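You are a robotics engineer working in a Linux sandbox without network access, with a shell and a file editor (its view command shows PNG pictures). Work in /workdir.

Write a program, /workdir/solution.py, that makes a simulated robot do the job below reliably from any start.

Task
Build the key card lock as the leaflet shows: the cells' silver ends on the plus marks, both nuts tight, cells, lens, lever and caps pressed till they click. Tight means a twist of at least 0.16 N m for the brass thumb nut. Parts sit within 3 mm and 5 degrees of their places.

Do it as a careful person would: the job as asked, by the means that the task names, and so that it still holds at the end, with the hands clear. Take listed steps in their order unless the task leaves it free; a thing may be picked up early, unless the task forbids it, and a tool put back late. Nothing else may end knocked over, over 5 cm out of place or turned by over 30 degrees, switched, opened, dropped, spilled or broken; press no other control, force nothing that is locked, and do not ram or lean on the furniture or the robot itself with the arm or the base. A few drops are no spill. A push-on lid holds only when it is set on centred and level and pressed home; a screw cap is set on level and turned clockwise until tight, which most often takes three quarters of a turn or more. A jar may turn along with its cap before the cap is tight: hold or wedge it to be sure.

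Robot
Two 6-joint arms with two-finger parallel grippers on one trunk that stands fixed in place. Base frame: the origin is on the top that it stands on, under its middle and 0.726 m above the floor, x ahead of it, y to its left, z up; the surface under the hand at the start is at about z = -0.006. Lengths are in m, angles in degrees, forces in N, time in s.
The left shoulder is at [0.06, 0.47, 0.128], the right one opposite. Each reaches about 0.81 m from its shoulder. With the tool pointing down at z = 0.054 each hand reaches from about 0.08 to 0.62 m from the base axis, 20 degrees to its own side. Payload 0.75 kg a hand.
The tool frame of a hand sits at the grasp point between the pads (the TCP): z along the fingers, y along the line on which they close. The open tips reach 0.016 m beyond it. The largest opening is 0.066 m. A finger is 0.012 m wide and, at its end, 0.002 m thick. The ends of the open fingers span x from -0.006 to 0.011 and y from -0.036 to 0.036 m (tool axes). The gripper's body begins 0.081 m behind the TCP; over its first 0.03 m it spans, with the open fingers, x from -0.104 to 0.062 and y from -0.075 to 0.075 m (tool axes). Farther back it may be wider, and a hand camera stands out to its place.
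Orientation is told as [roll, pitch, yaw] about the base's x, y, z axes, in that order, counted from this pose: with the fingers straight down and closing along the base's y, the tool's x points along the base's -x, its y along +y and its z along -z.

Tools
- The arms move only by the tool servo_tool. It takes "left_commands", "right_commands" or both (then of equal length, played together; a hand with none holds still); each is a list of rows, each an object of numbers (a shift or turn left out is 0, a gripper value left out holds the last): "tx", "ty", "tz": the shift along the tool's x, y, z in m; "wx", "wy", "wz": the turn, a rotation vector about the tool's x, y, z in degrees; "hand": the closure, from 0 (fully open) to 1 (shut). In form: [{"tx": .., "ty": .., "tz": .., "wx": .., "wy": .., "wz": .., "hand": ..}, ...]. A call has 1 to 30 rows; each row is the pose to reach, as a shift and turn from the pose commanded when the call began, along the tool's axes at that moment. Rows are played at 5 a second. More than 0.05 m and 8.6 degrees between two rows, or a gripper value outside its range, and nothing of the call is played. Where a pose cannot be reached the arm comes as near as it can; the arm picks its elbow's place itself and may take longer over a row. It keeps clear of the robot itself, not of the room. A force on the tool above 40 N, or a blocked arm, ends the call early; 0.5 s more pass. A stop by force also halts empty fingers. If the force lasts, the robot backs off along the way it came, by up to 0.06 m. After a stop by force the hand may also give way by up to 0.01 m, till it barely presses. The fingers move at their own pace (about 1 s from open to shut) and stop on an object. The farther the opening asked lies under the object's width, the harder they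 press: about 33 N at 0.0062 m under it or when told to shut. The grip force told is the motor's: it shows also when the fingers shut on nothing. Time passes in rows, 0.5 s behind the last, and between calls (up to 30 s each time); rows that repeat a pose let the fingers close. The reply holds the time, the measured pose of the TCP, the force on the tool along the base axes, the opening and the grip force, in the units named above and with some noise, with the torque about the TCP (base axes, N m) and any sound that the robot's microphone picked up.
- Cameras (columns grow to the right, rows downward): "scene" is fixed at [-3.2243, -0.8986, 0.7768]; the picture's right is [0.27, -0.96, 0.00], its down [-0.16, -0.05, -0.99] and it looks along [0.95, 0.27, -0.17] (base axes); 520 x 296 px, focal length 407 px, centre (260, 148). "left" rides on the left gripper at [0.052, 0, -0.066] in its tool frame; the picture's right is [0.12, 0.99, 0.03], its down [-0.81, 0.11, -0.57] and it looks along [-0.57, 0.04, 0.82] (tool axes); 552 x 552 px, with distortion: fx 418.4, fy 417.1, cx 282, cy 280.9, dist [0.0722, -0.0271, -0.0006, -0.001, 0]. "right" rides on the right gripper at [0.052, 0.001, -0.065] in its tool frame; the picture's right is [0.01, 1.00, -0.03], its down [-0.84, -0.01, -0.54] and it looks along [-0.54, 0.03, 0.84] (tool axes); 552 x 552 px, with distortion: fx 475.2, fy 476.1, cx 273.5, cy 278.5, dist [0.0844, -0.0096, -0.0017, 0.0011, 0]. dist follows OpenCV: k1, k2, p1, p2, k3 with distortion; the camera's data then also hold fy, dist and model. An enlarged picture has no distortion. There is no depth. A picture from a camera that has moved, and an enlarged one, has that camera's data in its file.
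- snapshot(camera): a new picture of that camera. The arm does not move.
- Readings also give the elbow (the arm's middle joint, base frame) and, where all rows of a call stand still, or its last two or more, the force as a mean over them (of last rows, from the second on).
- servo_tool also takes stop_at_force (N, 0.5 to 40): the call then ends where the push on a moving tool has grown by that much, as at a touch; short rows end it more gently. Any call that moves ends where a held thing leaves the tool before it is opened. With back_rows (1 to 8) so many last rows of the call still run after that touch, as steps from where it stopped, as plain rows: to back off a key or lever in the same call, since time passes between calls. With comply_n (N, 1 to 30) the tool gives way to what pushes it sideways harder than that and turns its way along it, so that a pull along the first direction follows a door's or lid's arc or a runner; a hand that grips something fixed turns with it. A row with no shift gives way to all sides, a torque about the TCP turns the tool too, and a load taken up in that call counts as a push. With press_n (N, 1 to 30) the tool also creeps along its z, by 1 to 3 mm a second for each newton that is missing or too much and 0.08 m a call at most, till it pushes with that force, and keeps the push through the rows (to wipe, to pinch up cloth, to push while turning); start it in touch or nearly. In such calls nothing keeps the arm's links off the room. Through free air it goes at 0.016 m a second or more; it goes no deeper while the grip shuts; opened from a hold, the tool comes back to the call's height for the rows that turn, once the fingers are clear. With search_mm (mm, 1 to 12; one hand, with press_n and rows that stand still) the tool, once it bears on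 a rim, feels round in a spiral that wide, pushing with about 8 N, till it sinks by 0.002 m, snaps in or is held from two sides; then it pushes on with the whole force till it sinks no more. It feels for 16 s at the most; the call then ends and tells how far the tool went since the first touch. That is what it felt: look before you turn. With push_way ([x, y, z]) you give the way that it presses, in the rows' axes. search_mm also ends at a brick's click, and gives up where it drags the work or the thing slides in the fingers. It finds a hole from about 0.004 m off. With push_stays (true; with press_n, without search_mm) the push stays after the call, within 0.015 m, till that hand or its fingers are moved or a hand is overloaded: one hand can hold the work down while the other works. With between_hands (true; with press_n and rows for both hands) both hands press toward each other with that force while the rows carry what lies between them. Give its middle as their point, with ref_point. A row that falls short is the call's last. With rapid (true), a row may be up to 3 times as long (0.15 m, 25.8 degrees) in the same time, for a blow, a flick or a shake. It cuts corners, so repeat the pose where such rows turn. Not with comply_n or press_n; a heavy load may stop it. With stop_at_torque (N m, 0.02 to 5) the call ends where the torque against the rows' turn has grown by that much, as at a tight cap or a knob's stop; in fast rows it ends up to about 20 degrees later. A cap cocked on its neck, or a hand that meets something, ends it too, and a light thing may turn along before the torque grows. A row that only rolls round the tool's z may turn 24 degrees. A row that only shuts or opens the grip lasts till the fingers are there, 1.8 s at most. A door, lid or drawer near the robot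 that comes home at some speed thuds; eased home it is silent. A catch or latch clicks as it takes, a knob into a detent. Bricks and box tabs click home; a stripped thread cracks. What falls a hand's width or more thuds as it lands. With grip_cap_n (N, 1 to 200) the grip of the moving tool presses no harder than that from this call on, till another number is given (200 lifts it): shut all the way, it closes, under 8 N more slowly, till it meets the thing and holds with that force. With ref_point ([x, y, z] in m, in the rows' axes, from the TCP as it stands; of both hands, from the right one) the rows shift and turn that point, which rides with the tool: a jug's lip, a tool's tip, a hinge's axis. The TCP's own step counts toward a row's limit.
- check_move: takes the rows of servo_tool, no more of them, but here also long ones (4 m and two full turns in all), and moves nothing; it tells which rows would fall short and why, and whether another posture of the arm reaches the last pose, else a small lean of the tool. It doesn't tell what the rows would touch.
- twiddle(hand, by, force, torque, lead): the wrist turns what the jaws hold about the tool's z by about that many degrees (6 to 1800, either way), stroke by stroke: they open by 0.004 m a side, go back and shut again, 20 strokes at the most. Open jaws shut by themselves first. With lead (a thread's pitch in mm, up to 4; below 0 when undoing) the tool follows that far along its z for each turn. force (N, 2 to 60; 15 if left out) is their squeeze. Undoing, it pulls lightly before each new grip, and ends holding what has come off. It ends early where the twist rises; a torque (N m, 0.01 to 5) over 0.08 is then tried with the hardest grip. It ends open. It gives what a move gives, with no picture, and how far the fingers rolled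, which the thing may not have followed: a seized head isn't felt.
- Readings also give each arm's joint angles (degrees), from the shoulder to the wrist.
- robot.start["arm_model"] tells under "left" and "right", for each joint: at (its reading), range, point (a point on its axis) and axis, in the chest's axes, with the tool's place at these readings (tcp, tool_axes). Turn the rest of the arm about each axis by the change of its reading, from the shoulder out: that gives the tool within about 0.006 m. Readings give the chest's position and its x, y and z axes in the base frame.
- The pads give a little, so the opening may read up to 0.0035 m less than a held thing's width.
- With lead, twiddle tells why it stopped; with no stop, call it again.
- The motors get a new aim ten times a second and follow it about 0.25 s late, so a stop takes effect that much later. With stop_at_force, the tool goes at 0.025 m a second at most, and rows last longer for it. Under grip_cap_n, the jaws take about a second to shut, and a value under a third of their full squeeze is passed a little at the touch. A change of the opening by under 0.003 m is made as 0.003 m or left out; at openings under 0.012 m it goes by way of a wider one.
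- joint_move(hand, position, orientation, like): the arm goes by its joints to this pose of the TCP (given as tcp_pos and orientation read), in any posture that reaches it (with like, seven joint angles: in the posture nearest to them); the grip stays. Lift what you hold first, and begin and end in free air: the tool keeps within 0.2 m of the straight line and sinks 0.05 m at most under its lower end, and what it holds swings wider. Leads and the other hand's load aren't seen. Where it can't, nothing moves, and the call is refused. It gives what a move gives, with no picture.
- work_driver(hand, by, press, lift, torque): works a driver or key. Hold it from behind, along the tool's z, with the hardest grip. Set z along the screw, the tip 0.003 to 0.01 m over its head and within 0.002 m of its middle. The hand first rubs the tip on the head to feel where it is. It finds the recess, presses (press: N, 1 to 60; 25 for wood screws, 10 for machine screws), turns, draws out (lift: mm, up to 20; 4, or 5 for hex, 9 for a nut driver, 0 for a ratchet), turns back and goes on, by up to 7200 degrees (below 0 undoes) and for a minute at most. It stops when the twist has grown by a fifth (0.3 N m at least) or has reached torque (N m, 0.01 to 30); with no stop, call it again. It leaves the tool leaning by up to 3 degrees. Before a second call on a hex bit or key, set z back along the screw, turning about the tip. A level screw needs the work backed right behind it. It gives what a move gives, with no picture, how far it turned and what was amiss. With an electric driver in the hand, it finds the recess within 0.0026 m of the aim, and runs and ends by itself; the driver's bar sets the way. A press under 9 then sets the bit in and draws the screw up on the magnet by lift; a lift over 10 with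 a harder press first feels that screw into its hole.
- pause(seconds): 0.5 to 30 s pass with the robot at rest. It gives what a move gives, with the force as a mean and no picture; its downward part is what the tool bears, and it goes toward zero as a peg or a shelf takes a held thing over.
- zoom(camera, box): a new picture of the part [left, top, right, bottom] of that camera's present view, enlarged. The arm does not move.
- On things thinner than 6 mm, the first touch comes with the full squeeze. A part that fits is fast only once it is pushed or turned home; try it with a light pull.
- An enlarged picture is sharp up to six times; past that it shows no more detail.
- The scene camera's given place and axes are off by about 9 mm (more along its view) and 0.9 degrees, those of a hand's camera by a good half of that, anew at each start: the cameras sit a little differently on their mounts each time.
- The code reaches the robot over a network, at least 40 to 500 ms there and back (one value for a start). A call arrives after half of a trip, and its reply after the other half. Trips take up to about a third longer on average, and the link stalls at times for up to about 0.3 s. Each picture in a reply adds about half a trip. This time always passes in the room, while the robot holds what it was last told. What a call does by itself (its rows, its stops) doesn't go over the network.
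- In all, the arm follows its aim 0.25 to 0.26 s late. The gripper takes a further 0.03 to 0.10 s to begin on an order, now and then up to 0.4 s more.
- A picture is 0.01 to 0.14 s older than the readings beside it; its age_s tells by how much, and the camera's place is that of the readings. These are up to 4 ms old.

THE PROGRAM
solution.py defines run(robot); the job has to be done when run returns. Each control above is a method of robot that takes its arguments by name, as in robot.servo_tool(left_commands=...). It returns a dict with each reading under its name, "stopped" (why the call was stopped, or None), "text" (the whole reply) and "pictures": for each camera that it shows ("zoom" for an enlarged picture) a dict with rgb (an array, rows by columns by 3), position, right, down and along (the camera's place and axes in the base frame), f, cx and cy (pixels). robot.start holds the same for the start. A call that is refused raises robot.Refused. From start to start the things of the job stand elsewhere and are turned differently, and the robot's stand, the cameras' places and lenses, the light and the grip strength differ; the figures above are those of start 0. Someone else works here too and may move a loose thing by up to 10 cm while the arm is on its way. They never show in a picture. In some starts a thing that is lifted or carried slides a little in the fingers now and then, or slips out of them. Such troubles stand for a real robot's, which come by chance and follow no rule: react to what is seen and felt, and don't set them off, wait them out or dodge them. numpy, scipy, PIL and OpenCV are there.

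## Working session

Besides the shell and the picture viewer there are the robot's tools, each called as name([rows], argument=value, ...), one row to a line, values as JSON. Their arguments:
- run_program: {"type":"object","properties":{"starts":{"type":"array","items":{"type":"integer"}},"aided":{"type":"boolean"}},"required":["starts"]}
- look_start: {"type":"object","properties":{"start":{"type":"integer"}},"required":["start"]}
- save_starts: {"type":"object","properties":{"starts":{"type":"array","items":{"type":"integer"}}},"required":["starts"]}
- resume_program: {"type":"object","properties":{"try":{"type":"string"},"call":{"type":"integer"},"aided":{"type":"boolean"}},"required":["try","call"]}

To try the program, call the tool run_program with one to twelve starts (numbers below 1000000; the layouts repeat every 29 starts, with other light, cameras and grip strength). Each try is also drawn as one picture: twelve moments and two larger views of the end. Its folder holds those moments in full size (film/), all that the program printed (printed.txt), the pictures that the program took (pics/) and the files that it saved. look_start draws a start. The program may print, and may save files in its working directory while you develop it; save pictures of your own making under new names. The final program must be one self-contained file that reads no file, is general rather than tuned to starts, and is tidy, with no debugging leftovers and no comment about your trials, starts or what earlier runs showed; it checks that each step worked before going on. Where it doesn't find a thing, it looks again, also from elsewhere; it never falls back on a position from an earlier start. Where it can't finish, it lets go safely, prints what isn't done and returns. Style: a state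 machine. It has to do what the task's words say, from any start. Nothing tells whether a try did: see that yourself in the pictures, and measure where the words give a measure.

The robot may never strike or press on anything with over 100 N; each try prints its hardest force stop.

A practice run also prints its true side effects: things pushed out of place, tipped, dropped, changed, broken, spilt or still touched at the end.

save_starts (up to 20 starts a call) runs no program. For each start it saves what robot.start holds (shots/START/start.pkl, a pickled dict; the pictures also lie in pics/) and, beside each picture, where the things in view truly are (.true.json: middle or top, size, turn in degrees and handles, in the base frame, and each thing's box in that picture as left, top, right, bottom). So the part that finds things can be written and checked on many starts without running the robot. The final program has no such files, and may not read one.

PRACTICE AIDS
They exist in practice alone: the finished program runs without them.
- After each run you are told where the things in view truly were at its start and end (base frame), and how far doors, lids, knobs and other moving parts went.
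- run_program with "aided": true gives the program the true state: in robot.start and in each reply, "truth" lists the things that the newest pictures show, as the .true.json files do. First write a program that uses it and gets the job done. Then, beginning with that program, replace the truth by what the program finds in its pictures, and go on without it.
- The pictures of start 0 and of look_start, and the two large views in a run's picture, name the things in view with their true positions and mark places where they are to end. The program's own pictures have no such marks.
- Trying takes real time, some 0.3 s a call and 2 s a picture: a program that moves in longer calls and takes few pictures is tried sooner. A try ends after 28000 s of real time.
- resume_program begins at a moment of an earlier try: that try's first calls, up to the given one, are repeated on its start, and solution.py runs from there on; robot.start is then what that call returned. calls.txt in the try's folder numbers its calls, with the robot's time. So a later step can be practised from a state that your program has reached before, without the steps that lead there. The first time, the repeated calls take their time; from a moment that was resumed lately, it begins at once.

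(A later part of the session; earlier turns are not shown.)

```bash
cd /workdir; cat src/50_arm.py src/60_calibration.py
```

```text
# ---------------------------------------------------------------- arms

DOWN = np.diag([-1.0, 1.0, -1.0])
UPPER_ARM, FOREARM, HAND = np.array([59.55, 0.0, 300.0]), 300.0, 199.74
FLANGE = np.array([[0.0, 0.0, 1.0], [0.0, 1.0, 0.0], [-1.0, 0.0, 0.0]])
JOINT_RANGE = np.array([[-172, -100, 6, -170, 8, -171], [172, 68, 174, 170, 123, 171]]) * DEG
WIDEST = 66.0
TIP, PAD = np.array([3.5, 0.0, 14.5]), np.array([2.5, 0.0, 10.0])
COMPLIANCE = np.array([0.42, 0.17, 0.2, 0.75, 0.4, 2.0]) * DEG
SHOULDER, WRIST = np.eye(6)[1], np.array([0, 0, 0, 1, 1, 1])


class Setback(Exception):
    """A step went otherwise than planned."""


def finger_shape(gap):
    """The outlines of both fingers in the tool's frame."""
    s = Shape()
    for k in (-1, 1):
        y = k * gap / 2
        s.line((-0.5, y, 14.45), (8.3, y, 14.45)).line((-1.85, y + 0.1 * k, 13.45), (-15.8, y + 3.95 * k, -27.55))
        s.line((9.5, y, 13.45), (14.4, y + 15.5 * k, -15.55))
    return s


def finger_hull(gap, side):
    """The corners of one finger in the tool's frame."""
    corners = np.array([(-1.5, 0, 14.5), (9.4, 0, 14.5), (-22, 5.5, -46), (13, 5.5, -46), (19.5, 33, -46), (-22, 33, -46)])
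    return (corners + (0, gap / 2, 0)) * (1, side, 1)


@functools.cache
def hand_balls(gap):
    """Balls (x, y, z, radius) in the tool's frame that fill the fingers, the gripper and its cameras."""
    balls = []
    for h in (0, 2.5, 5, 8, 12, 16, 21, 27, 34, 42, 52, 64, 78):
        for x in np.linspace(-1.5 - 0.4 * h, 9.4 + 0.2 * h, 4):
            for y in np.linspace(0, min(1.5 + 0.45 * h, 24), 2 + (h > 20)) + gap / 2:
                balls += [(x, side * y, 14.5 - h, 0.07 * h) for side in (-1, 1)]
    balls += [(x, y, -97, 21) for x in (-12, 12) for y in range(-64, 65, 16)]
    balls += [(52, 0, -70, 13), (48, 0, -95, 20), (-65, 0, -140, 24)]
    balls += [(x, y, -130, 27) for x in (-90, -108) for y in (-10, 10)]
    return np.array(balls + [(0, 0, z, 45) for z in (-135, -170, -205)])


def hand_shape():
    s = Shape().box(-30, 25, -58, 58, -85, 15, "").box(-25, 65, -76, 76, -115, -60, "")
    return s.box(-130, 40, -38, 38, -240, -100, "")


def tool_pose(point, yaw, pitch=0.0, roll=0.0):
    return pose(rot(Z * yaw) @ rot(Y * pitch) @ rot(X * roll) @ DOWN, point)


class Arm:
    """One arm: its kinematics, what it was found to be off by, and motion against its joints' friction."""

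    def __init__(self, robot, name):
        self.robot, self.name = robot, name
        self.side = 1 if name == "left" else -1
        start = robot.start
        self.shoulder = 1e3 * np.add(start["arm_model"][name]["point"][1], (0, 0, start["chest position"][2]))
        self.errors = np.zeros(17)
        self.given_mount = np.eye(4)
        self.take(start)
        self.aim = self.q
        self.in_step = False
        self.sounds = ""
        picture = start["pictures"][name]
        axes = Rotation.from_matrix(np.transpose([picture[k] for k in ("right", "down", "along")])).as_matrix()
        self.given_mount = inv(self.tool) @ pose(axes, 1e3 * np.array(picture["position"]))

    # Kinematics.

    def chain(self, q):
        """The tool's pose and the joints' axes and places, by the arm's drawing."""
        R, point, axes, points = np.eye(3), self.shoulder, [], []
        links = ((Z, 0 * X), (Y, UPPER_ARM), (Y, FOREARM * X), (X, 0 * X), (Y, 0 * X), (X, HAND * X))
        for angle, (axis, link) in zip(q - (0, 0, np.pi / 2, 0, 0, 0), links):
            axes.append(R @ axis)
            points.append(point)
            R = R @ rot(axis * angle)
            point = point + R @ link
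        return pose(R @ FLANGE, point), np.array(axes), np.array(points)

    def solve(self, T):
        """The joint angles for a pose by the arm's drawing, or None beyond its reach."""
        wrist = T[:3, 3] - HAND * T[:3, 2] - self.shoulder
        far, upper = norm(wrist), norm(UPPER_ARM)
        if not 60 < far < upper + FOREARM:
            return None
        crank = np.arctan2(UPPER_ARM[0], UPPER_ARM[2])
        q0 = np.arctan2(wrist[1], wrist[0])
        q1 = (np.arctan2(norm(wrist[:2]), wrist[2]) - crank
              - np.arccos((upper ** 2 + far ** 2 - FOREARM ** 2) / (2 * upper * far)))
        q2 = np.pi + crank - np.arccos((upper ** 2 + FOREARM ** 2 - far ** 2) / (2 * upper * FOREARM))
        M = (rot(Z * q0) @ rot(Y * (q1 + q2 - np.pi / 2))).T @ T[:3, :3] @ FLANGE.T
        return np.array([q0, q1, q2, np.arctan2(M[1, 0], -M[2, 0]), np.arccos(np.clip(M[0, 0], -1, 1)),
                         np.arctan2(M[0, 1], M[0, 2])])

    def loads(self, q):
        """The torque of the arm's weight on each joint, in N m."""
        T, axes, points = self.chain(q)
        masses = ((2, 0.8, 0.3 * points[1] + 0.7 * points[2]), (3, 0.7, (points[2] + points[3]) / 2),
                  (6, 0.9, points[3] + T[:3, :3] @ (-10, 0, 90)))
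        torque = np.zeros(6)
        for joints, mass, centre in masses:
            lever = (centre - points)[:joints]
            torque[:joints] += 9.81e-3 * mass * (lever[:, 0] * axes[:joints, 1] - lever[:, 1] * axes[:joints, 0])
        return torque

    def deflection(self, q):
        """What the true joint angles exceed their readings by."""
        return DEG * (self.errors[:6] + np.r_[0, 0, 0, self.errors[15:], 0] * self.loads(q))

    def true_pose(self, q):
        return shift(*self.errors[12:15]) @ self.chain(q + self.deflection(q))[0]

    def joints_for(self, T):
        """The readings at which the tool truly has this pose, or None where it cannot."""
        q = self.solve(shift(*-self.errors[12:15]) @ T)
        if q is None:
            return None
        q = q - self.deflection(q - DEG * self.errors[:6])
        return q if np.all((JOINT_RANGE[0] < q) & (q < JOINT_RANGE[1])) else None

    @property
    def mount(self):
        return self.given_mount @ step(self.errors[6:12] * spread(1, 1, 1, 1))

    @property
    def tool(self):
        return self.true_pose(self.q)

    @property
    def camera(self):
        return self.tool @ self.mount

    def gaze(self, point, distance, yaw, pitch=0.0, roll=0.0):
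        """The tool's pose from which the camera has the point in its picture, just clear of the fingers."""
        T = tool_pose(point, yaw, pitch, roll)
        return T @ shift(*-apply(self.mount, (0, -0.12 * distance, distance)))

    def balls(self, q, gap):
        """Balls that fill the hand and the forearm at these readings."""
        T, _, points = self.chain(q + DEG * self.errors[:6])
        hand = hand_balls(round(gap))
        forearm = np.linspace(points[2], points[3], 7)
        return np.r_[np.c_[apply(T, hand[:, :3]), hand[:, 3]], np.c_[forearm, np.full(7, 40)]]

    def levers(self, q, point):
        """How each joint shifts and turns a point of the tool."""
        T, axes, points = self.chain(q + DEG * self.errors[:6])
        return np.c_[np.cross(axes, apply(T, point) - points), axes]

    def bearing(self, point):
        return np.arctan2(point[1] - self.shoulder[1], point[0] - self.shoulder[0])

    # Readings and commands.

    def take(self, reply):
        """Notes a reply's readings; the joint angles and the tool's pose are blended, as each is rounded."""
        self.reply = reply
        self.gap = 1e3 * reply[f"{self.name}_finger_gap"]
        self.force = np.array(reply[f"{self.name}_ft_force"])
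        q = np.delete(reply[f"{self.name}_joint angles"], 2) * DEG * (-self.side, 1, 1, -self.side, 1, -self.side)
        T, axes, points = self.chain(q)
        R = Rotation.from_euler("xyz", reply[f"{self.name}_orientation"], degrees=True).as_matrix() @ DOWN
        J = np.c_[np.cross(axes, T[:3, 3] - points) / 0.2, axes / (0.05 * DEG)].T
        miss = np.r_[(1e3 * np.array(reply[f"{self.name}_tcp_pos"]) - T[:3, 3]) / 0.2,
                     rotvec(R @ T[:3, :3].T) / (0.05 * DEG)]
        self.q = q + np.linalg.solve(J.T @ J + np.eye(6) / (0.04 * DEG) ** 2, J.T @ miss)
        return reply

    def settle(self, reply, aim):
        """Notes the outcome of a motion. After a stop the motors' aim is no longer known."""
        self.take(reply)
        self.sounds += str(reply.get("heard", ""))
        trouble = reply["stopped"] or ("out of reach" in reply["text"] and "out of reach")
        self.aim = self.q if trouble or aim is None else aim
        self.in_step &= not trouble and aim is not None
        if trouble and aim is not None:
            raise Setback(f"the {self.name} arm stopped: {trouble}")

    def play(self, aims, gap=None):
        """Sends the motors through these joint angles, five a second."""
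        path, last = [], self.aim
        for aim in aims:
            move = twist_of(inv(self.chain(last)[0]) @ self.chain(aim)[0])
            path += list(np.linspace(last, aim, 2 + int(max(norm(move[:3]) / 42, norm(move[3:]) / (7.5 * DEG))))[1:])
            last = aim
        for start in range(0, len(path), 30):
            back, rows = inv(self.chain(self.aim)[0]), []
            for aim in path[start:start + 30]:
                move = twist_of(back @ self.chain(aim)[0]) / spread(1e3, 1e3, 1, 1)
                rows.append(dict(zip(("tx", "ty", "tz", "wx", "wy", "wz"), move.tolist())))
                if gap is not None:
                    rows[-1]["hand"] = float(np.clip(1 - gap / WIDEST, 0, 1))
            self.settle(self.robot.servo_tool(**{f"{self.name}_commands": rows}), aim)

    def fingers(self, gap):
        self.play([self.aim] * 3, gap)

    def lag(self, q, way):
        """What the readings exceed the aim by, once the joints have moved in these directions (-1 to 1)."""
        load = self.loads(q)
        sag = np.array([0, 0.17, 0.1, 0.34, 0.46, 0]) * load + 0.11 * SHOULDER
        friction = np.array([0.14, 0.64 + 0.07 * abs(load[1]), 0.46, 0.1, 0.27, 0.2])
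        return DEG * (sag - np.clip(way, -1, 1) * friction)

    # Motions.

    def swing(self, q):
        """Goes by the joints to these readings, which also makes the motors' aim known."""
        aim = q - self.lag(q, (q - self.q) / (0.2 * DEG))
        T = self.chain(aim)[0]
        like = np.insert(aim / DEG * (-self.side, 1, 1, -self.side, 1, -self.side), 2, 0)
        angles = Rotation.from_matrix(T[:3, :3] @ DOWN).as_euler("xyz", degrees=True)
        reply = self.robot.joint_move(hand=self.name, position=(T[:3, 3] / 1e3).tolist(),
                                      orientation=angles.tolist(), like=like.tolist())
        self.in_step = True
        self.settle(reply, aim)

    def reach(self, T):
        q = self.joints_for(T)
        if q is None:
            raise Setback(f"a pose is beyond the {self.name} arm's reach")
        return q

    def glide(self, *poses, pace=12.0, gap=None):
        """Moves the tool along straight lines through the poses, by about pace mm a row."""
        path, last = [self.q], self.tool
        for T in poses:
            move = twist_of(inv(last) @ T)
            count = 2 + int(max(norm(move[:3]), 150 * norm(move[3:])) / pace)
            path += [self.reach(last @ step(move * np.sin(a) ** 2)) for a in np.linspace(0, np.pi / 2, count + 1)[1:]]
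            last = T
        ways = [(path[min(k + 1, len(path) - 1)] - path[max(k - 3, 0)]) / (0.2 * DEG) for k in range(1, len(path))]
        self.play([q - self.lag(q, way) for q, way in zip(path[1:], ways)], gap)

    def rise(self, height):
        """Lifts the tool straight up, as far as the arm reaches."""
        for part in (1, 0.75, 0.5, 0.25):
            T = shift(z=part * height) @ self.tool
            q = self.joints_for(T)
            if q is not None and q[2] > 17 * DEG:
                return self.glide(T)

    def landing(self, point, height):
        """The readings at which a point of the tool gets to this height by the shoulder alone."""
        q = self.q
        for _ in range(2):
            q = q + SHOULDER * (height - apply(self.true_pose(q), point)[2]) / self.levers(q, point)[1, 2]
        return q

    def trim(self, T, point, tolerance=0.35, yaw_tolerance=0.5 * DEG, tries=5):
        """Sets the wrist so that the shoulder alone will bring a point of the tool to where it is at the pose T.

        The joints stick, so each one that is off is shaken into place with a fading swing."""
        goal, bias = apply(T, point), np.zeros(6)
        for _ in range(tries):
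            q = self.landing(point, goal[2])
            there = self.true_pose(q)
            miss = np.r_[(goal - apply(there, point))[:2], rotvec(T @ inv(there))[2]]
            change = np.r_[0, 0, 0, np.linalg.solve(self.levers(q, point)[3:, [0, 1, 5]].T, miss)]
            off = np.abs(change) > np.r_[np.full(5, tolerance / HAND), yaw_tolerance]
            note("   trim", miss / (1, 1, DEG))
            if not off.any():
                return
            q = self.q + change * off
            aim = q - self.lag(q, 0) + bias * off
            self.play([aim + off * k * DEG for k in (1.1, -0.9, 0.7, -0.55, 0.4, -0.2, 0)])
            bias += 0.5 * off * (q - self.q)

    def land(self, point, height, force=0.0):
        """Lowers a point of the tool by the shoulder alone, while friction keeps the other joints in place."""
        q = self.landing(point, height)
        aim = q - self.lag(q, 1) - COMPLIANCE * self.levers(q, point)[:, 2] * force / 1e3
        self.play(np.linspace(self.aim, np.where(SHOULDER, aim, self.aim), 5)[1:])

    def approach(self, T, point, exactly):
        """Brings a point of the tool down to where it is at the pose T."""
        goal = apply(T, point)
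        self.glide(shift(z=0.5) @ T, pace=5)
        miss = apply(self.tool, point) - goal
        note("  glided", miss)
        if norm(miss[:2]) > (0.7 if exactly else 2.0):
            self.trim(shift(z=miss[2]) @ T, point, 0.5 if exactly else 1.0, 2 * DEG, 3)
        if apply(self.tool, point)[2] > goal[2] + 2:
            self.land(point, goal[2] + 0.5)
        note("  landed", apply(self.tool, point) - goal)

    def bear(self, T, point, force, shake=()):
        """Goes to the pose T and pushes straight down at a point of the tool, then shakes the joints by these angles."""
        q = self.reach(T)
        torque = -self.levers(q, point)[:, 2] * force / 1e3
        aim = q + COMPLIANCE * torque - self.lag(q, (q - self.q) / (0.3 * DEG) + torque)
        self.play([*np.linspace(self.aim, aim, 4)[1:], *(aim + angles for angles in shake), aim])

    def relax(self):
        self.play(np.linspace(self.aim, self.q - self.lag(self.q, -0.4 * SHOULDER), 4)[1:])

    # The camera.

    def look(self):
        """A new picture, with the fingers masked and the camera's true pose attached."""
        view = View(self.robot.snapshot(camera=self.name)["pictures"][self.name])
        view.q, view.gap = self.q, self.gap
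        self.register(view)
        return view

    def register(self, view, margin=5):
        view.camera = self.true_pose(view.q) @ self.mount
        view.blocked[:] = 0
        view._responses.clear()
        for side in (-1, 1):
            hull = finger_hull(view.gap, side)
            points = apply(inv(self.mount), np.linspace(hull[[0, 1, 1, 0]], hull[2:], 8).reshape(-1, 3))
            outline = cv2.convexHull(np.clip(view.project(points), -5e3, 5e3).astype(np.int32))
            cv2.fillConvexPoly(view.blocked, outline, 1)
            cv2.polylines(view.blocked, [outline], True, 1, 2 * margin)


# ---------------------------------------------------------------- calibration

class Calibration:
    """Finds both arms' errors, the lock's pose and the kit's size from sightings of the lock and the fingers."""

    ARM_MEAN = np.r_[np.zeros(15), -0.6, -0.5]
    ARM_SPREAD = np.r_[1.5, 0.6, 0.6, 3, 3, 3, 4, 4, 12, 0.6, 0.6, 0.6, 0.7, 0.7, 0.7, 0.4, 0.4]

    def __init__(self, arms, lock):
        self.arms = arms
        self.mean = np.r_[self.ARM_MEAN, self.ARM_MEAN, lock[:3, 3], yaw_of(lock), 0.97]
        self.spread = np.r_[self.ARM_SPREAD, self.ARM_SPREAD, 50, 50, 10, 0.2, 0.05]
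        self.values = self.mean.copy()
        self.sightings = []
        self.use(self.values)

    def use(self, values):
        self.arms[0].errors, self.arms[1].errors = values[:17], values[17:34]
        self.lock, self.scale = pose(rot(Z * values[37]), values[34:37]), values[38]

    def add(self, arm, fit, q=None):
        """Adds a sighting of the lock's nominal shape from the joint angles q, or without them one of the fingers."""
        covariance = np.linalg.inv(fit.information / 4 + 1e-4 * np.eye(6))
        if q is not None:
            lever = adjoint(inv(fit.T))
            covariance += lever @ np.diag(spread(0.3, 0.3, 0.12, 0.12) ** 2) @ lever.T
        self.sightings.append((arm, q, fit.T, np.linalg.cholesky(np.linalg.inv(covariance)).T))
        self.refine()

    def miss(self, arm, q, seen, weight):
        if q is None:
            return weight @ twist_of(inv(arm.mount @ seen))
        T = inv(arm.true_pose(q) @ arm.mount) @ self.lock
        T[:3, 3] /= self.scale
        return weight @ twist_of(inv(seen) @ T)

    def refine(self):
        A, b = np.eye(len(self.values)), (self.mean - self.values) / self.spread
        misses = [self.miss(*sighting) for sighting in self.sightings]
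        for sighting, miss in zip(self.sightings, misses):
            J, start = np.zeros((6, len(b))), 17 * self.arms.index(sighting[0])
            for k in itertools.chain(range(start, start + 17), range(34, 39)):
                self.use(self.values + 1e-3 * self.spread * (np.arange(len(b)) == k))
                J[:, k] = 1e3 * (self.miss(*sighting) - miss)
            trust = 1 if sighting is self.sightings[-1] else 1 / (1 + miss @ miss / 40)
            A, b = A + trust * J.T @ J, b - trust * J.T @ miss
        self.values = self.values + self.spread * np.linalg.solve(A, b)
        self.use(self.values)
```

```bash
cd /workdir; cat src/65_scene.py src/70_plan.py
```

```text
# ---------------------------------------------------------------- the scene

GLARE = np.array([0.15, -0.1])
PLAUSIBLE = 0.42
WORK_AREA = np.array([[-130, -680], [730, 680]])


@dataclass(eq=False)
class Thing:
    """Something loose, with a merit and a pose for each kind that it may be."""
    T: np.ndarray
    kind: Kind = None
    guesses: dict = field(default_factory=dict)

    @property
    def place(self):
        return self.T[:3, 3]

    @property
    def score(self):
        return self.guesses[self.kind][0]

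    @property
    def sure(self):
        others = [score for kind, (score, _) in self.guesses.items() if kind is not self.kind]
        return self.score > max(others, default=0.46) + 0.14

    @property
    def weight(self):
        return (self.score - 0.35) * np.sqrt(len(self.kind.shape.points))

    def displaces(self, other, eye):
        """Whether the other thing lies inside this one, or is doubtful and hidden behind it."""
        back, shape = inv(self.T), self.kind.shape
        core = apply(back @ other.T, other.kind.shape.core)
        return (norm(self.place - other.place) < 9 or (shape.distance(core) < 0).mean() > 0.12
                or not other.sure and shape.hides(core, apply(back, eye), 3).mean() > 0.5)


class Scene:
    """What is known of the table and of everything on it."""

    def __init__(self, lock, scale, bay_turns):
        self.lock, self.scale = lock, scale
        self.table = lock[2, 3] + TABLE_Z * scale
        self.body = lock_shape(bay_turns).scaled(scale)
        self.kit = make_kit(scale)
        self.seats = make_seats(self.kit, scale, bay_turns)
        self.fixtures = [(stand_shape(), np.eye(4))]
        self.cartons, self.hands, self.things = [], [], []

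    def assembly(self, without=None):
        """The lock and the parts in it, as (shape, pose) pairs."""
        return [(self.body, self.lock)] + [(seat.kind.shape, self.lock @ seat.found)
                                           for seat in self.seats if seat.found is not None and seat is not without]

    def built(self, without=None):
        """The same as one shape in the lock's frame."""
        whole = Shape()
        for shape, T in self.assembly(without):
            whole.join(shape, inv(self.lock) @ T)
        return whole

    def solids(self, without=None):
        loose = [(thing.kind.shape, thing.T) for thing in self.things if thing is not without]
        return self.fixtures + self.cartons + self.hands + self.assembly() + loose

    def near(self, points, reach, without=None):
        """The solids that may lie within reach of the points, each with the points in its frame and a mask of them."""
        for shape, T in self.solids(without):
            local, (low, high) = apply(inv(T), points), shape.bounds
            close = np.maximum(low - local, local - high).max(1) < reach
            if close.any():
                yield shape, T, local, close

    def clearance(self, balls, without=None, enough=40.0):
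        """How far the balls keep from everything but the table."""
        least = enough
        for shape, _, local, close in self.near(balls[:, :3], balls[:, 3] + enough, without):
            least = min(least, (shape.distance(local[close]) - balls[close, 3]).min())
        return least

    def screens(self, view, point, reach, without=None):
        """The solids that may hide something within reach of the point."""
        return [found[:2] for found in self.near(np.linspace(point, view.camera[:3, 3], 20), reach, without)]

    # Recognising things.

    def off_colour(self, view, kind, T):
        """A penalty for a colour that neither is the kind's nor comes from glare on it."""
        a = np.linspace(0, TURN, 60)
        around = T[:3, 3] + np.c_[np.cos(a), np.sin(a), 0 * a] * np.tile([35, 50, 70], 20)[:, None]
        table = view.colours(around[view.sees(around)])
        if len(table) < 4:
            return 0.3
        blue = table[:, 1] - table[:, 0]
        own = view.colours(apply(T, kind.shape.core if kind.patch is None else kind.patch))
        colour = np.median(own, 0) - np.median(table[blue >= np.median(blue)], 0)
        hue, seen = kind.colour[:2] - GLARE, colour[:2] - GLARE
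        strength = np.clip(seen @ hue / (hue @ hue + 1e-6), 0.45, 1.25)
        brighter = colour[2] - kind.colour[2]
        blemish = 0 if kind.patch is None else own[2, 2] - own[:, 2].mean()
        misses = (norm(seen - strength * hue) / (0.06 + 0.08 * norm(hue)), brighter / (0.5 if brighter > 0 else 0.3),
                  blemish / 0.12)
        return min(0.02 * norm(misses) ** 2, 0.35)

    def merit(self, view, kind, score, T, screens):
        """How likely it is that a part is there, from its edges' score, its colour and how much of it is in sight."""
        in_sight = view.sees(apply(T, kind.shape.core), screens).mean()
        return 0.3 + (score + 0.35 - kind.clarity - self.off_colour(view, kind, T)) * in_sight ** 2

    def judge(self, view, point, kinds):
        """The merit and pose of each kind, as it would lie over this point of the table."""
        screens, sigma, guesses = self.screens(view, point, 25), spread(5, 1.5, 0.5, 10), {}
        for kind in kinds:
            yaws = kind.yaws((8 if kind.name == "lever" else 15) * DEG)
            poses = [pose(rot(Z * yaw), (*point[:2], self.table)) @ rest for yaw in yaws for rest in kind.rests]
            reach = (10 + kind.shape.bounds[1][:2].max()) * view.focal[0] / norm(point - view.camera[:3, 3])
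            found = view.find(kind.shape, poses, reach, sigma, keep=min(6, 2 * len(poses)))
            if found[0][0] < kind.clarity - 0.4:
                continue
            _, T = max(((self.merit(view, kind, score, T, screens), T) for score, T in found), key=first)
            turns = [turn(Z * yaw, T[:3, 3]) @ T for yaw in (yaws if len(kind.rests) == 1 else [0])]
            starts = [T] + sorted(turns[1:], key=lambda T: view.agreement(kind.shape, T))[-2:]
            tried = [view.track(kind.shape, T, level(T), sigma, screens) for T in starts]
            guesses[kind] = max(((self.merit(view, kind, score, T, screens), T) for score, T in tried), key=first)
        return {kind: guess for kind, guess in guesses.items() if guess[0] > PLAUSIBLE}

    def spots(self, view):
        """Places on the table where the picture has edges of all directions that nothing known accounts for."""
        cell = 6
        pixels = np.dstack(np.meshgrid(*(np.arange(cell // 2, size, cell) for size in (view.width, view.height))))
        rays, eye = view.rays(pixels) @ view.camera[:3, :3].T, view.camera[:3, 3]
        points = eye + rays * (self.table + 6 - eye[2]) / np.minimum(rays[..., 2:], -0.05)
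        free = np.all((WORK_AREA[0] < points[..., :2]) & (points[..., :2] < WORK_AREA[1]), -1)
        free &= norm(points - eye, axis=-1) < min(520, 2.1 * (eye[2] - self.table))
        free[free] = view.sees(points[free] - 5 * Z, self.solids(), grow=5)
        energy = view.tensor[..., :1] + view.tensor[..., 2:]
        sharp = cv2.resize(view.tensor * energy / (energy ** 2 + (3 * view.faint) ** 4), free.shape[::-1],
                           interpolation=cv2.INTER_AREA) * free[..., None]
        blur = 8 * view.focal[0] / (eye[2] - self.table) / cell
        xx, xy, yy = np.moveaxis(cv2.GaussianBlur(sharp, (0, 0), blur), -1, 0)
        corner = blur * (xx + yy - np.hypot(xx - yy, 2 * xy))
        peak = (corner == cv2.dilate(corner, np.ones((int(3 * blur) | 1,) * 2))) & (corner > 0.03) & free
        return points[peak][np.argsort(-corner[peak])][:14]

    def wanted(self):
        """The kinds of the things that should lie on the table, each as often as it is there."""
        return [seat.kind for seat in self.seats if seat.found is None] + [self.kit["holder"]]

    def scan(self, view, focus=None):
        """Brings the loose things up to date with a picture; the thing in focus is judged afresh."""
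        kinds = [kind for kind in dict.fromkeys(self.wanted()) if kind.scattered]
        for thing in list(self.things):
            if thing.kind.scattered and thing in self.things:
                self.revisit(view, thing, kinds, thing is focus)
        for point in self.spots(view):
            if view.sees(point[None], self.solids(), grow=6)[0] and (guesses := self.judge(view, point, kinds)):
                self.add(view, Thing(shift(*point), None, guesses))
        self.name_things()
        self.find_spindle(view)

    def revisit(self, view, thing, kinds, afresh):
        """Judges a thing again if it is doubtful, and forgets it if it is gone."""
        if not afresh:
            shape, screens = thing.kind.shape, self.screens(view, thing.place, 40, thing)
            if (norm(thing.place - view.camera[:3, 3]) > 480 or not view.sees(apply(thing.T, shape.corners)).all()
                    or view.sees(apply(thing.T, shape.core), screens).mean() < 0.95):
                return
            score, _ = view.track(shape, thing.T, level(thing.T), spread(3, 1, 0.5, 5), screens, 8)
            afresh = score < thing.kind.clarity - 0.3
            if thing.sure and not afresh:
                return
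        self.things.remove(thing)
        guesses = self.judge(view, self.anchor(thing), kinds)
        if afresh or max(map(first, guesses.values()), default=0) > thing.score:
            thing.guesses = guesses
        if thing.guesses:
            self.add(view, thing)

    @staticmethod
    def anchor(thing):
        return apply(thing.T, 18 * Z * (thing.kind.name == "lever"))

    def add(self, view, thing):
        """Notes a thing, unless a likelier one takes up its room."""
        thing.kind = max(thing.guesses, key=lambda kind: thing.guesses[kind][0])
        thing.T = thing.guesses[thing.kind][1]
        rivals = [other for other in self.things if other.kind.scattered and thing.displaces(other, view.camera[:3, 3])]
        if all(thing.weight > other.weight for other in rivals):
            self.things = [other for other in self.things if other not in rivals] + [thing]

    def name_things(self):
        """Shares the wanted kinds out among the things, so that they fit best."""
        wanted = self.wanted()
        gain = np.array([[thing.guesses[kind][0] - PLAUSIBLE if kind in thing.guesses else 0 for kind in wanted]
                         for thing in self.things]).reshape(-1, len(wanted))
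        for row, column in zip(*linear_sum_assignment(gain, maximize=True)):
            if gain[row, column] > 0:
                thing = self.things[row]
                thing.kind, thing.T = wanted[column], thing.guesses[wanted[column]][1]

    def named(self, name):
        return sorted((thing for thing in self.things if thing.kind.name == name), key=lambda thing: -thing.score)

    def put(self, kind, score, T):
        """Notes where the only thing of its kind is."""
        thing = next(iter(self.named(kind.name)), None)
        if thing is None:
            self.things.append(thing := Thing(T, kind))
        thing.T, thing.guesses = T, {kind: (score, T)}

    def find_spindle(self, view):
        """Looks for the spindle in its holder; once it is known, only from close by."""
        kind, farthest = self.kit["spindle"], 250 if self.named("spindle") else 600
        for holder in self.named("holder")[:kind in self.wanted()]:
            T = shift(*holder.place + 4 * self.scale * Z)
            if view.sees(apply(T, kind.shape.corners)).all() and norm(holder.place - view.camera[:3, 3]) < farthest:
                screens, sigma = [(holder.kind.shape, holder.T)], spread(0.7, 1, 1.5, 10)
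                tried = [view.track(kind.shape, T @ turn(Z * a * DEG), T, sigma, screens) for a in range(0, 90, 15)]
                score, T = max(tried, key=first)
                if score > 0.3:
                    self.put(kind, score + 0.1, T)

    def find_cover(self, views, near, reach):
        """Looks for the cover within reach pixels of a pose, lying either way round."""
        kind, screens, found = self.kit["cover"], self.assembly()[:1], []
        poses = [pose(rot(Z * (yaw_of(near) + a * DEG)), (*near[:2, 3], self.table)) for a in range(-39, 40, 3)]
        for view in views:
            for _, rough in view.find(kind.shape, poses, reach, spread(20, 2, 0.5, 5), cell=8, keep=5):
                for T in (rough, rough @ turn(Z * np.pi)):
                    score, T = view.track(kind.shape, T, T, spread(3, 1, 0.4, 2), screens)
                    found.append((self.merit(view, kind, score, T, screens), T))
        score, T = max(found, key=first)
        note("cover", np.array(sorted(map(first, found))))
        if score > PLAUSIBLE:
            self.put(kind, score, T)

    def find_leaflet(self, views):
        """Notes the leaflet, which stands behind the lock, at the size and pose that the views agree on best."""
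        poses = [self.lock @ pose(rot(Z * a * DEG), (0, 225, TABLE_Z * self.scale)) for a in range(-27, 28, 3)]
        points, found = apply(poses[9], leaflet_shape().points), []
        views = sorted(views, key=lambda view: -view.sees(points).sum())[:6]
        for view, size in itertools.product(views[:3], (0.95, 0.99, 1.03, 1.07)):
            shape = leaflet_shape().scaled(size)
            _, T = view.find(shape, poses, 130, spread(30, 3, 1, 5), cell=8, keep=2)[0]
            found.append((np.mean([other.agreement(shape, T) for other in views]), shape, T))
        note("leaflet", max(found, key=first)[0], max(found, key=first)[2][:3, 3])
        self.fixtures[1:] = [max(found, key=first)[1:]]

    def find_cartons(self, views):
        """Boxes round the wide places that look brown, in all views, both on the table and at a carton's height."""
        cell, top = 4, self.table + 58
        x, y = (np.arange(low, high + 60, cell) for low, high in (WORK_AREA + [[280, -60], [0, 0]]).T)
        mask = np.ones((len(y), len(x)), np.uint8)
        for z in (self.table + 4, top):
            points = np.stack(np.meshgrid(x, y, [z]), -1).reshape(-1, 3)
            seen, brown = np.zeros((2, len(points)))
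            for view in views:
                shown = view.sees(points, self.fixtures)
                red, blue, bright = view.colours(points[shown]).T
                seen[shown] += 1
                brown[shown] += red - blue > (np.where(bright > 5.2, 0.2, 0.38) if z == top else 0.03)
            mask &= (brown > (0.7 if z == top else 0.55) * seen - (z < top) * 0.1).reshape(mask.shape)
        mask = cv2.morphologyEx(mask, cv2.MORPH_CLOSE, np.ones((3, 3)))
        mask = cv2.morphologyEx(mask, cv2.MORPH_OPEN, cv2.getStructuringElement(cv2.MORPH_ELLIPSE, (19, 19)))
        self.cartons = []
        for outline in cv2.findContours(mask, cv2.RETR_EXTERNAL, cv2.CHAIN_APPROX_SIMPLE)[0]:
            (u, v), sides, angle = cv2.minAreaRect(outline)
            a, b = np.array(sides) * cell / 2 + 2
            self.cartons.append((Shape().box(-a, a, -b, b, -58, 8),
                                 pose(rot(Z * angle * DEG), (x[0] + cell * u, y[0] + cell * v, top))))


# ---------------------------------------------------------------- planning

HOVER = 55.0
WALLS = np.array([720.0, 650.0])


@dataclass
class Hold:
    """How a grip is taken at one place: what it costs, the part's pose, and how far the fingers open there."""
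    cost: float = np.inf
    T: np.ndarray = None
    gap: float = 0.0


@dataclass
class Move:
    """One carry of a thing, either to its seat or to another place on the table."""
    cost: float = np.inf
    arm: Arm = None
    grip: Grip = None
    source: Hold = None
    target: Hold = None
    thing: Thing = None
    seat: Seat = None


def as_balls(points):
    return np.c_[points, np.zeros(len(points))]


def excess(value, limit, scale):
    return (max(value - limit, 0) / scale) ** 2


def posture_cost(arm, T):
    """How awkward a pose of the tool is for the arm."""
    q = arm.solve(T)
    if q is None:
        return np.inf
    q = q - DEG * arm.errors[:6]
    if np.any(q < JOINT_RANGE[0] + 4 * DEG) or np.any(q > JOINT_RANGE[1] - 4 * DEG):
        return np.inf
    _, _, elbow, twist, wrist, roll = np.abs(q) / DEG
    return (excess(45, elbow, 10) + excess(elbow, 150, 8) + excess(twist, 60, 20) + excess(35, wrist, 8)
            + excess(roll, 152, 6))


def room_cost(scene, balls, without=None):
    """How cramped a place is for the arm that these balls fill."""
    balls = balls + np.outer(balls[:, 3] > 10, (0, 0, 0, 6))
    above = (balls[:, 2] - balls[:, 3]).min() - scene.table
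    overhang = (balls[:, :2] + balls[:, 3:] - WALLS).max()
    return excess(5, scene.clearance(balls, without, 5), 2) + excess(0, above, 1) + excess(overhang, 0, 25)


class Station:
    """A thing at one pose, and the best way to take each grip on it there."""

    def __init__(self, scene, thing, T, seat=None):
        self.scene, self.thing, self.seat = scene, thing, seat
        self.poses = [T @ likeness for likeness in thing.kind.likenesses()]
        self.postures, self.hold = functools.cache(self.postures), functools.cache(self.hold)

    def postures(self, arm, grip):
        found, height = [(np.inf, None)], self.seat.depth + 30 if self.seat else HOVER
        for T in self.poses:
            tool = T @ grip.T
            lean = np.pi - tilt_of(tool)
            if lean < 58 * DEG and (grip.fits or not self.seat):
                found.append(((lean / (10 * DEG)) ** 1.5 + 8 * abs(tool[2, 1]) + posture_cost(arm, tool)
                              + 0.3 * posture_cost(arm, shift(z=height) @ tool), T))
        return sorted(found, key=first)

    def room(self, arm, grip, T):
        """The best opening of the fingers for a grip at one pose."""
        q, best = arm.joints_for(T @ grip.T), Hold()
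        for side, cost in ((3.5, 0), (2, 1)) if self.seat else ((7, 0), (4.5, 1.5), (2.5, 5)):
            if q is not None and cost < best.cost:
                gap = min(grip.width + 2 * side, WIDEST)
                cost += room_cost(self.scene, arm.balls(q, gap), self.thing)
                best = Hold(cost, T, gap) if cost < best.cost else best
        eye = (shift(z=HOVER) @ T @ grip.T @ arm.mount)[:3, 3]
        sight = as_balls(np.linspace(apply(T @ grip.T, PAD), eye, 12)[1:])
        best.cost += 6 * (self.scene.clearance(sight, self.thing, 2) < 2)
        return best

    def hold(self, arm, grip):
        best = Hold()
        for cost, T in self.postures(arm, grip):
            if cost < best.cost:
                hold = self.room(arm, grip, T)
                hold.cost += cost
                best = min(best, hold, key=price)
        return best


def best_move(arms, source, target, bound=np.inf):
    """The cheapest way from one station to another, if there is one below the bound."""
    best = Move(bound)
    for grip, arm in itertools.product(source.thing.kind.grips, arms):
        if (grip.cost + source.postures(arm, grip)[0][0] < best.cost
                and grip.cost + source.postures(arm, grip)[0][0] + target.postures(arm, grip)[0][0] < best.cost):
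            holds = source.hold(arm, grip), target.hold(arm, grip)
            cost = grip.cost + holds[0].cost + holds[1].cost
            best = min(best, Move(cost, arm, grip, *holds, source.thing, target.seat), key=price)
    return best if best.arm else Move()


def free_places(scene, arms, thing, rest):
    """Stations on the table where the thing could be put down with room all round, and that an arm reaches well."""
    grid = np.array([(x, y, scene.table + 12) for x in range(70, 481, 20) for y in range(-440, 441, 20)])
    room = np.full(len(grid), 110.0)
    for shape, _, local, close in scene.near(grid, 110, thing):
        room[close] = np.minimum(room[close], shape.distance(local[close]))
    left, right = (np.abs(norm(grid[:, :2] - arm.shoulder[:2], axis=1) - 350) for arm in arms)
    for far in (np.maximum(left, right), *((left, right) if thing.place[1] > 0 else (right, left))):
        worth = room - np.square(np.maximum(far - 100, 0) / 14)
        for _ in range(2):
            point = grid[np.argmax(worth)]
            worth[norm(grid - point, axis=1) < 90] = -np.inf
            for yaw in thing.kind.yaws(45 * DEG):
                T = pose(rot(Z * yaw), (*point[:2], scene.table)) @ rest
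                if scene.clearance(as_balls(apply(T, thing.kind.shape.core)), thing) > 15:
                    yield Station(scene, thing, T)


def plan_move(scene, arms, thing, seat, detour_cost):
    """The next carry that gets the thing to its seat: straight there, or first to a place for another grip."""

    def via(source, layers, bound):
        if not layers:
            return best_move(arms, source, target, bound)
        best = Move()
        for stop in layers[0]:
            move = best_move(arms, source, stop, bound - detour_cost * len(layers))
            if move.arm:
                move.cost += detour_cost + via(stop, layers[1:], bound - move.cost - detour_cost).cost
                best = min(best, move, key=price)
                bound = min(bound, best.cost - 1.5)
        return best

    kind, layers = thing.kind, []
    start, target = Station(scene, thing, thing.T), Station(scene, thing, scene.lock @ seat.T, seat)
    chosen = via(start, layers, np.inf)
    for rest in kind.rests:
        if chosen.cost > detour_cost * (len(layers) + 1) and (not layers or rest[2, :3] @ thing.T[2, :3] > 0.9):
            layers.insert(0, list(free_places(scene, arms, thing, rest)))
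            chosen = min(chosen, via(start, layers, chosen.cost), key=price)
    return chosen


def raised(arm, q, height):
    """Readings that put the tool higher up, and nearer to the shoulder where it must be."""
    T = arm.true_pose(q)
    inward = unit((arm.shoulder - T[:3, 3]) * (1, 1, 0))
    for pull in (0, 40, -40, 90, -90, 160):
        there = shift(*pull * inward + height * Z) @ T
        if posture_cost(arm, there) < 12 and (found := arm.joints_for(there)) is not None:
            return found
    return tucked(q)


def tucked(q):
    """Readings with the hand drawn in high above the table, on the same side and with the same roll."""
    return np.r_[q[0], np.array([-20, 105, 0, 95]) * DEG, q[5]]


def plan_route(scene, arm, q, load):
    """Readings to pass on the way to q, such that the arm and its load (points of the tool) keep clear of things."""

    def clearance(q):
        balls = np.r_[arm.balls(q, arm.gap), as_balls(apply(arm.true_pose(q), load))]
        overhang = (balls[:, :2] + balls[:, 3:] - WALLS).max()
        return min(scene.clearance(balls, None, 25), (balls[:, 2] - balls[:, 3]).min() - scene.table, 20 - overhang / 3)

    def length(a, b):
        return norm((b - a) * (500, 500, 400, 250, 250, 180))

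    def routes():
        yield []
        for height in (50, 110, 190):
            ends = [raised(arm, end, height) for end in (arm.q, q)]
            yield from (ends[:1], ends[1:], ends)
            yield [ends[0], tucked(arm.q), tucked(q), ends[1]]

    start, end, best = clearance(arm.q), clearance(q), (-np.inf, [])
    for route in routes():
        stops = [arm.q, *route, q]
        path = np.vstack([np.linspace(a, b, 3 + int(length(a, b) / 25))[1:] for a, b in itertools.pairwise(stops)])
        spare = np.inf
        for k, here in enumerate(path):
            spare = min(spare, clearance(here) - min(18, start - 2 + 2 * k, end - 2 + 2 * (len(path) - k - 2)))
            if spare < best[0]:
                break
        best = max(best, (spare, stops), key=first)
        if spare > 0:
            break
    note("   route", len(best[1]) - 2, best[0])
    return [here for a, b in itertools.pairwise(best[1]) for here in np.linspace(a, b, 2 + int(abs(b[0] - a[0]) / 1.3))[1:]]
```

```bash
cd /workdir/dev; cat harness.py ed.py show.py lib.py
```

```text
import sys,os,time,pickle,re,traceback
import lib
from lib import *
class Rec:
    def __init__(s,robot): s.r=robot; s.start=robot.start; s.Refused=robot.Refused; s.n=0; s.clock=0; s.f=open('rec.pkl','wb'); s.truth=None
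    def __getstate__(s): return {}
    def __setstate__(s,d): pass
    def __getattr__(s,name):
        if name.startswith('_'): raise AttributeError(name)
        def call(**k):
            s.n+=1
            try: r=getattr(s.r,name)(**k)
            except s.Refused as e: pickle.dump((s.n,name,k,str(e)),s.f); raise
            s.clock=r.get('clock',s.clock); d={a:b for a,b in r.items() if a!='pictures'}
            if name=='snapshot':
                d['pictures']={c:{**p,'rgb':cv2.imencode('.png',np.asarray(p['rgb'],np.uint8),[cv2.IMWRITE_PNG_COMPRESSION,1])[1]} for c,p in r['pictures'].items()}; s.truth=r.get('truth')
                lib.note('  #',s.n)
            for m in re.findall(r'[^.\n]*(?:[Ss]ound|hear|click|thud|crack)[^\n]*',r.get('text','')): lib.note('  SOUND',m[:200])
            pickle.dump((s.n,name,k,d),s.f); s.f.flush(); return r
        return call
def start(robot,stop=None,resume=None,patch=None):
    cv2.setNumThreads(1); rec=Rec(robot); out=open('log.txt','w'); os.makedirs('st',exist_ok=True); t0=time.time(); tf=open('tracks.pkl','wb')
    def fmt(a):
        if isinstance(a,Move): return f'{a.arm.name} cost {a.cost:.0f} ({a.source.cost:.0f},{a.target.cost:.0f}) gaps {a.source.gap:.0f},{a.target.gap:.0f} from {a.source.T[:2,3].round()} to {"seat" if a.seat else a.target.T[:2,3].round()} lean {180-tilt_of(a.source.T@a.grip.T)/DEG:.0f}' if a.arm else 'none'
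        return f'{a:.2f}' if isinstance(a,(float,np.floating)) else re.sub(r'\s+',' ',str(a)).replace('[ ','[') if isinstance(a,np.ndarray) else str(a)
    def note(*a):
        if isinstance(a[0],State):
            pickle.dump((a[0],a[1]),open(f'st/{rec.n}.pkl','wb')) if not a[1].views else None
            print(a[0].name,a[1].seat.kind.name if a[1].seat else '',f'@{rec.n} t={rec.clock:.0f}',file=out,flush=True)
            if stop and stop(a[0],a[1]): raise StopIteration
        else: print(*map(fmt,a),file=out,flush=True)
    lib.note=note; track=View.track
    def tr(v,shape,T,frame,sigma,screens=(),reach=0):
        sc,R=track(v,shape,T,frame,sigma,screens,reach); M=inv(v.camera)@R
        if sys._getframe(1).f_code.co_name not in('judge','revisit'): pickle.dump((rec.n,sys._getframe(1).f_code.co_name,sc,v.project(apply(M,v.edges(shape,M,v.local(screens))[1])).astype(np.float16)),tf); tf.flush()
        return sc,R
    View.track=tr
    if resume:
        state,job=pickle.load(open(resume,'rb')); job.robot=rec
        for a in job.arms: a.robot=rec
    else: state,job=State.FIND_LOCK,Job(rec)
    if patch: state=patch(job,state) or state
    try: job.run(state)
    except StopIteration: pass
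    except Exception: traceback.print_exc(file=out); print(traceback.format_exc()[-300:])
    print(f'sim {rec.clock:.0f} real {time.time()-t0:.0f} cpu {time.process_time():.0f}'); out.flush()
def edit(name,*pairs):
    import glob
    p=glob.glob(f'/workdir/src/*{name}*.py')[0]; s=open(p).read()
    for pair in pairs:
        if len(pair)==3:
            a,b,new=pair; assert s.count(a)==1,(s.count(a),a); i=s.index(a); j=s.index(b,i) if b else len(s); s=s[:i]+new+s[j:]
        else:
            old,new=pair; assert s.count(old)==1,(s.count(old),old); s=s.replace(old,new)
    open(p,'w').write(s)
"""show.py run_start n n n ... [z=zoom] [c=cols] [crop=u,v,r] [raw=1]; n may be run_start:n"""
from lib import *
opt=dict(a.split('=') for a in sys.argv[1:] if '=' in a); ims=[]; cache={}
for a in [a for a in sys.argv[1:] if '=' not in a]:
    if '_' in a:
        r,s=a.split('_'); d=f'/workdir/runs/{int(r):03d}_start{s}'
        R={n:list(x['pictures'].values())[0]['rgb'] for n,name,k,x in stream(d+'/rec.pkl') if name=='snapshot'}; TR=list(stream(d+'/tracks.pkl')); continue
    n=min(R,key=lambda m:abs(m-int(a)-.1)); z=float(opt.get('z',1)); im=cv2.imdecode(R[n],1)[...,::-1]; im=(255*(im/255)**float(opt.get('g',.8))).astype(np.uint8)
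    im=cv2.resize(im,None,fx=z,fy=z,interpolation=cv2.INTER_AREA if z<1 else cv2.INTER_CUBIC); T=[t for t in TR if t[0]==n]
    T=[max((t for t in T if t[1]==f),key=lambda t:t[2]) for f in dict.fromkeys(t[1] for t in T)]
    for t,col in zip([] if 'raw' in opt else T,[(0,255,0),(255,0,255),(0,255,255),(255,255,0)]):
        for u,w in (t[3].astype(float)+.5)*z: im[int(w),int(u)]=col
    if 'crop' in opt: u,w,r=map(float,opt['crop'].split(',')); im=cv2.getRectSubPix(im,(int(2*r*z),)*2,(round((552-u)*z)+.5,round((552-w)*z)+.5))
    im=np.ascontiguousarray(im[::-1,::-1]); cv2.putText(im,f'{s}:{n} '+' '.join('%.2f'%t[2] for t in T),(3,14),0,.5,(0,255,255),1); ims.append(im)
sheet(ims,min(len(ims),int(opt.get('c',3))))
import glob,sys,pickle,time,json,os
def note(*a): pass
for _f in sorted(glob.glob('/workdir/src/*.py')):
    exec(compile(open(_f).read(),_f,'exec'))
np.set_printoptions(precision=2,suppress=True,linewidth=200)
def campose(p):
    u,_,v=np.linalg.svd(np.array([p['right'],p['down'],p['along']]).T); return pose(u@v,np.array(p['position'])*1e3)
def draw(v,items,zoom=1,label='',crop=None):
    im=cv2.resize(v.rgb[...,::-1],None,fx=zoom,fy=zoom,interpolation=cv2.INTER_CUBIC)
    for it,col in zip(items,itertools.cycle([(0,255,0),(255,0,255),(0,255,255),(255,255,0)])):
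        _,P=v.edges(*it)
        for u,w in (v.project(apply(it[1],P))+.5)*zoom: im[int(w),int(u)]=col
    if crop is not None:
        u,w,r=crop; im=cv2.getRectSubPix(im,(int(2*r*zoom),)*2,(float(round(u*zoom))+.5,float(round(w*zoom))+.5))
    im=np.ascontiguousarray(im[::-1,::-1]); cv2.putText(im,label,(3,14),0,.5,(0,255,255),1)
    return im
def sheet(ims,cols,out='/workdir/view/a.png',size=None):
    if size: ims=[cv2.resize(i,(size,size),interpolation=cv2.INTER_AREA) for i in ims]
    ims=list(ims)
    while len(ims)%cols: ims.append(ims[0]*0)
    cv2.imwrite(out,np.vstack([np.hstack(ims[i:i+cols]) for i in range(0,len(ims),cols)]))
def bundle(build,par,obs,fixed=(),radii=(8,6,4,3,3),psig=1.5,verbose=True):
    """obs: list of dict(v=View,T=pose,sigma=,prior=). Refines par in place."""
    names=[n for n in par if n not in fixed]; p0=dict(par)
    for radius in radii:
        S=build(par); Ss=[]
        for n in names:
            for e in (1e-4,-1e-4):
                s=build({**par,n:par[n]+e})
                if len(s.points)==len(S.points): break
            Ss.append((s,e))
        D=[]
        for o in obs:
            v=o['v'] if 'v' in o else View(o['pic']); T=o['T']
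            if 'mask' in o: v.blocked=o['mask']
            idx,P=v.edges(S,T)
            if len(idx)<12: continue
            px,nn=v.normals(T,P,S.tangents[idx]); wh,st=v.peaks(px,nn,radius); J=v.jacobian(T,P,nn); eye=inv(T)[:3,3]
            K=np.array([np.sum((s.outline(eye)[idx]-P)/e*J[:,:3],1) for s,e in Ss]).T
            D.append([o,wh,st,J,K,np.zeros(6)])
        dp=np.zeros(len(names))
        for width in np.geomspace(radius/2,max(radius/6,.7),6):
            H=np.eye(len(names))/psig**2; g=-np.array([par[n]-p0[n] for n in names])/psig**2; keep=[]
            for d in D:
                o,wh,st,J,K,m=d
                vote=st*np.exp(-.5*((wh-(J@m+K@dp)[:,None])/width)**2); tot=vote.sum(1); tg=(vote*wh).sum(1)/(tot+1e-9); w=tot/(tot+.3)/(1+width)**2
                o['score']=vote.max(1).mean()
                W=np.diag(o['sigma']**-2.); A=np.linalg.inv((J.T*w)@J+W); B=(J.T*w)@K; a=J.T@(w*tg)-W@twist_of(inv(o.get('prior',o['T']))@o['T'])
                H+=(K.T*w)@K-B.T@A@B; g+=K.T@(w*tg)-B.T@A@a; keep.append((A,B,a))
            dp=np.linalg.solve(H,g)
            for d,(A,B,a) in zip(D,keep): d[5]=A@(a-B@dp)
        for d in D: d[0]['T']=d[0]['T']@step(d[5])
        for n,x in zip(names,dp): par[n]+=x
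    sd=dict(zip(names,np.sqrt(np.diag(np.linalg.inv(H)))))
    if verbose: print('score %.3f'%np.mean([o.get('score',0) for o in obs]),', '.join(f"{n}={par[n]:.2f}"+('?' if sd.get(n,0)>.15 else '') for n in par))
class _R: pass
def loadrun(d):
    log,vals,start=pickle.load(open(f'{d}/log.pkl','rb')); r=_R(); r.start=start
    A={h:Arm(r,h) for h in('left','right')}; cal=Calibration(list(A.values()),pose(rot(Z*vals[37]),vals[34:37])); cal.values=vals; cal.use(vals)
    def view(e,margin=5):
        v=View({**e['pic'],'rgb':cv2.imdecode(e['pic']['rgb'],1)}); v.q,v.gap=e['q'],e['gap']; A[e['h']].register(v,margin); return v
    return log,A,cal,view
def overlay(v,sc,zoom=1,label='',crop=None):
    items=[]
    for S,T in sc.solids():
        if not len(S.points):
            s=Shape(4)
            for f,lo,hi in S.boxes: s.join(Shape(4).box(lo[0],hi[0],lo[1],hi[1],lo[2],hi[2]),inv(f))
            for f,r,b,z0,z1 in S.tubes: s.tube(r,z0,z1,at=inv(f))
            S=s
        items.append((S,inv(v.camera)@T))
    return draw(v,items,zoom,label,crop)
def scene13(d,scan=True):
    log,A,cal,view=loadrun(d); sc=Scene(cal.lock,cal.scale,[0]*4)
    V=[view(e) for e in log if e['tag']=='survey']; Lf=[view(e) for e in log if e['tag']=='leaflet']; Ov=[view(e) for e in log if e['tag']=='over']
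    ok=sc.find_leaflet(Lf+Ov+V),any(sc.find_cover(v,cal.lock@shift(y=140),130) for v in Ov+Lf)
    sc.find_cartons(V)
    for v in V*scan: sc.scan(v)
    return sc,V,A,log
def stream(p):
    with open(p,'rb') as f:
        while True:
            try: yield pickle.load(f)
            except Exception: return
def rundir(a): r,s=a.split('_'); return f'/workdir/runs/{int(r):03d}_start{s}'
def jobat(a,n=10**6):
    import harness
    d=rundir(a); m=max(k for k in (int(os.path.basename(f)[:-4]) for f in glob.glob(d+'/st/*.pkl')) if k<=n)
    return pickle.load(open(f'{d}/st/{m}.pkl','rb'))[1]
def views(a,job,want=lambda n:True):
    for n,name,k,x in stream(rundir(a)+'/rec.pkl'):
        if isinstance(x,str): continue
        if name!='snapshot': last=x; continue
        if not want(n): continue
        for b in job.arms: b.take(last)
        arm=job.arms[k['camera']=='right']; p=x['pictures'][arm.name]; v=View({**p,'rgb':cv2.imdecode(p['rgb'],1)}); v.q,v.gap=arm.q,arm.gap; arm.register(v); v.truth=x.get('truth')
        yield n,arm,v
def motions(a):
    job=jobat(a); aim={}
    for n,name,k,x in stream(rundir(a)+'/rec.pkl'):
        if isinstance(x,str) or name not in('servo_tool','joint_move'): continue
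        h=k.get('hand') or list(k)[0][:-9]; arm=job.arms[h=='right']; q0=arm.q; arm.take(x); a0=aim.get(h)
        if name=='joint_move': aim[h]=pose(Rotation.from_euler('xyz',k['orientation'],degrees=True).as_matrix()@DOWN,np.array(k['position'])*1e3); continue
        TT=[a0]+[a0@step(np.array([r[c] for c in('tx','ty','tz','wx','wy','wz')])*spread(1e3,1e3,1,1)) for r in k[h+'_commands']]; aim[h]=TT[-1]
        yield n,arm,q0,np.array([arm.solve(T) for T in TT]),x
```

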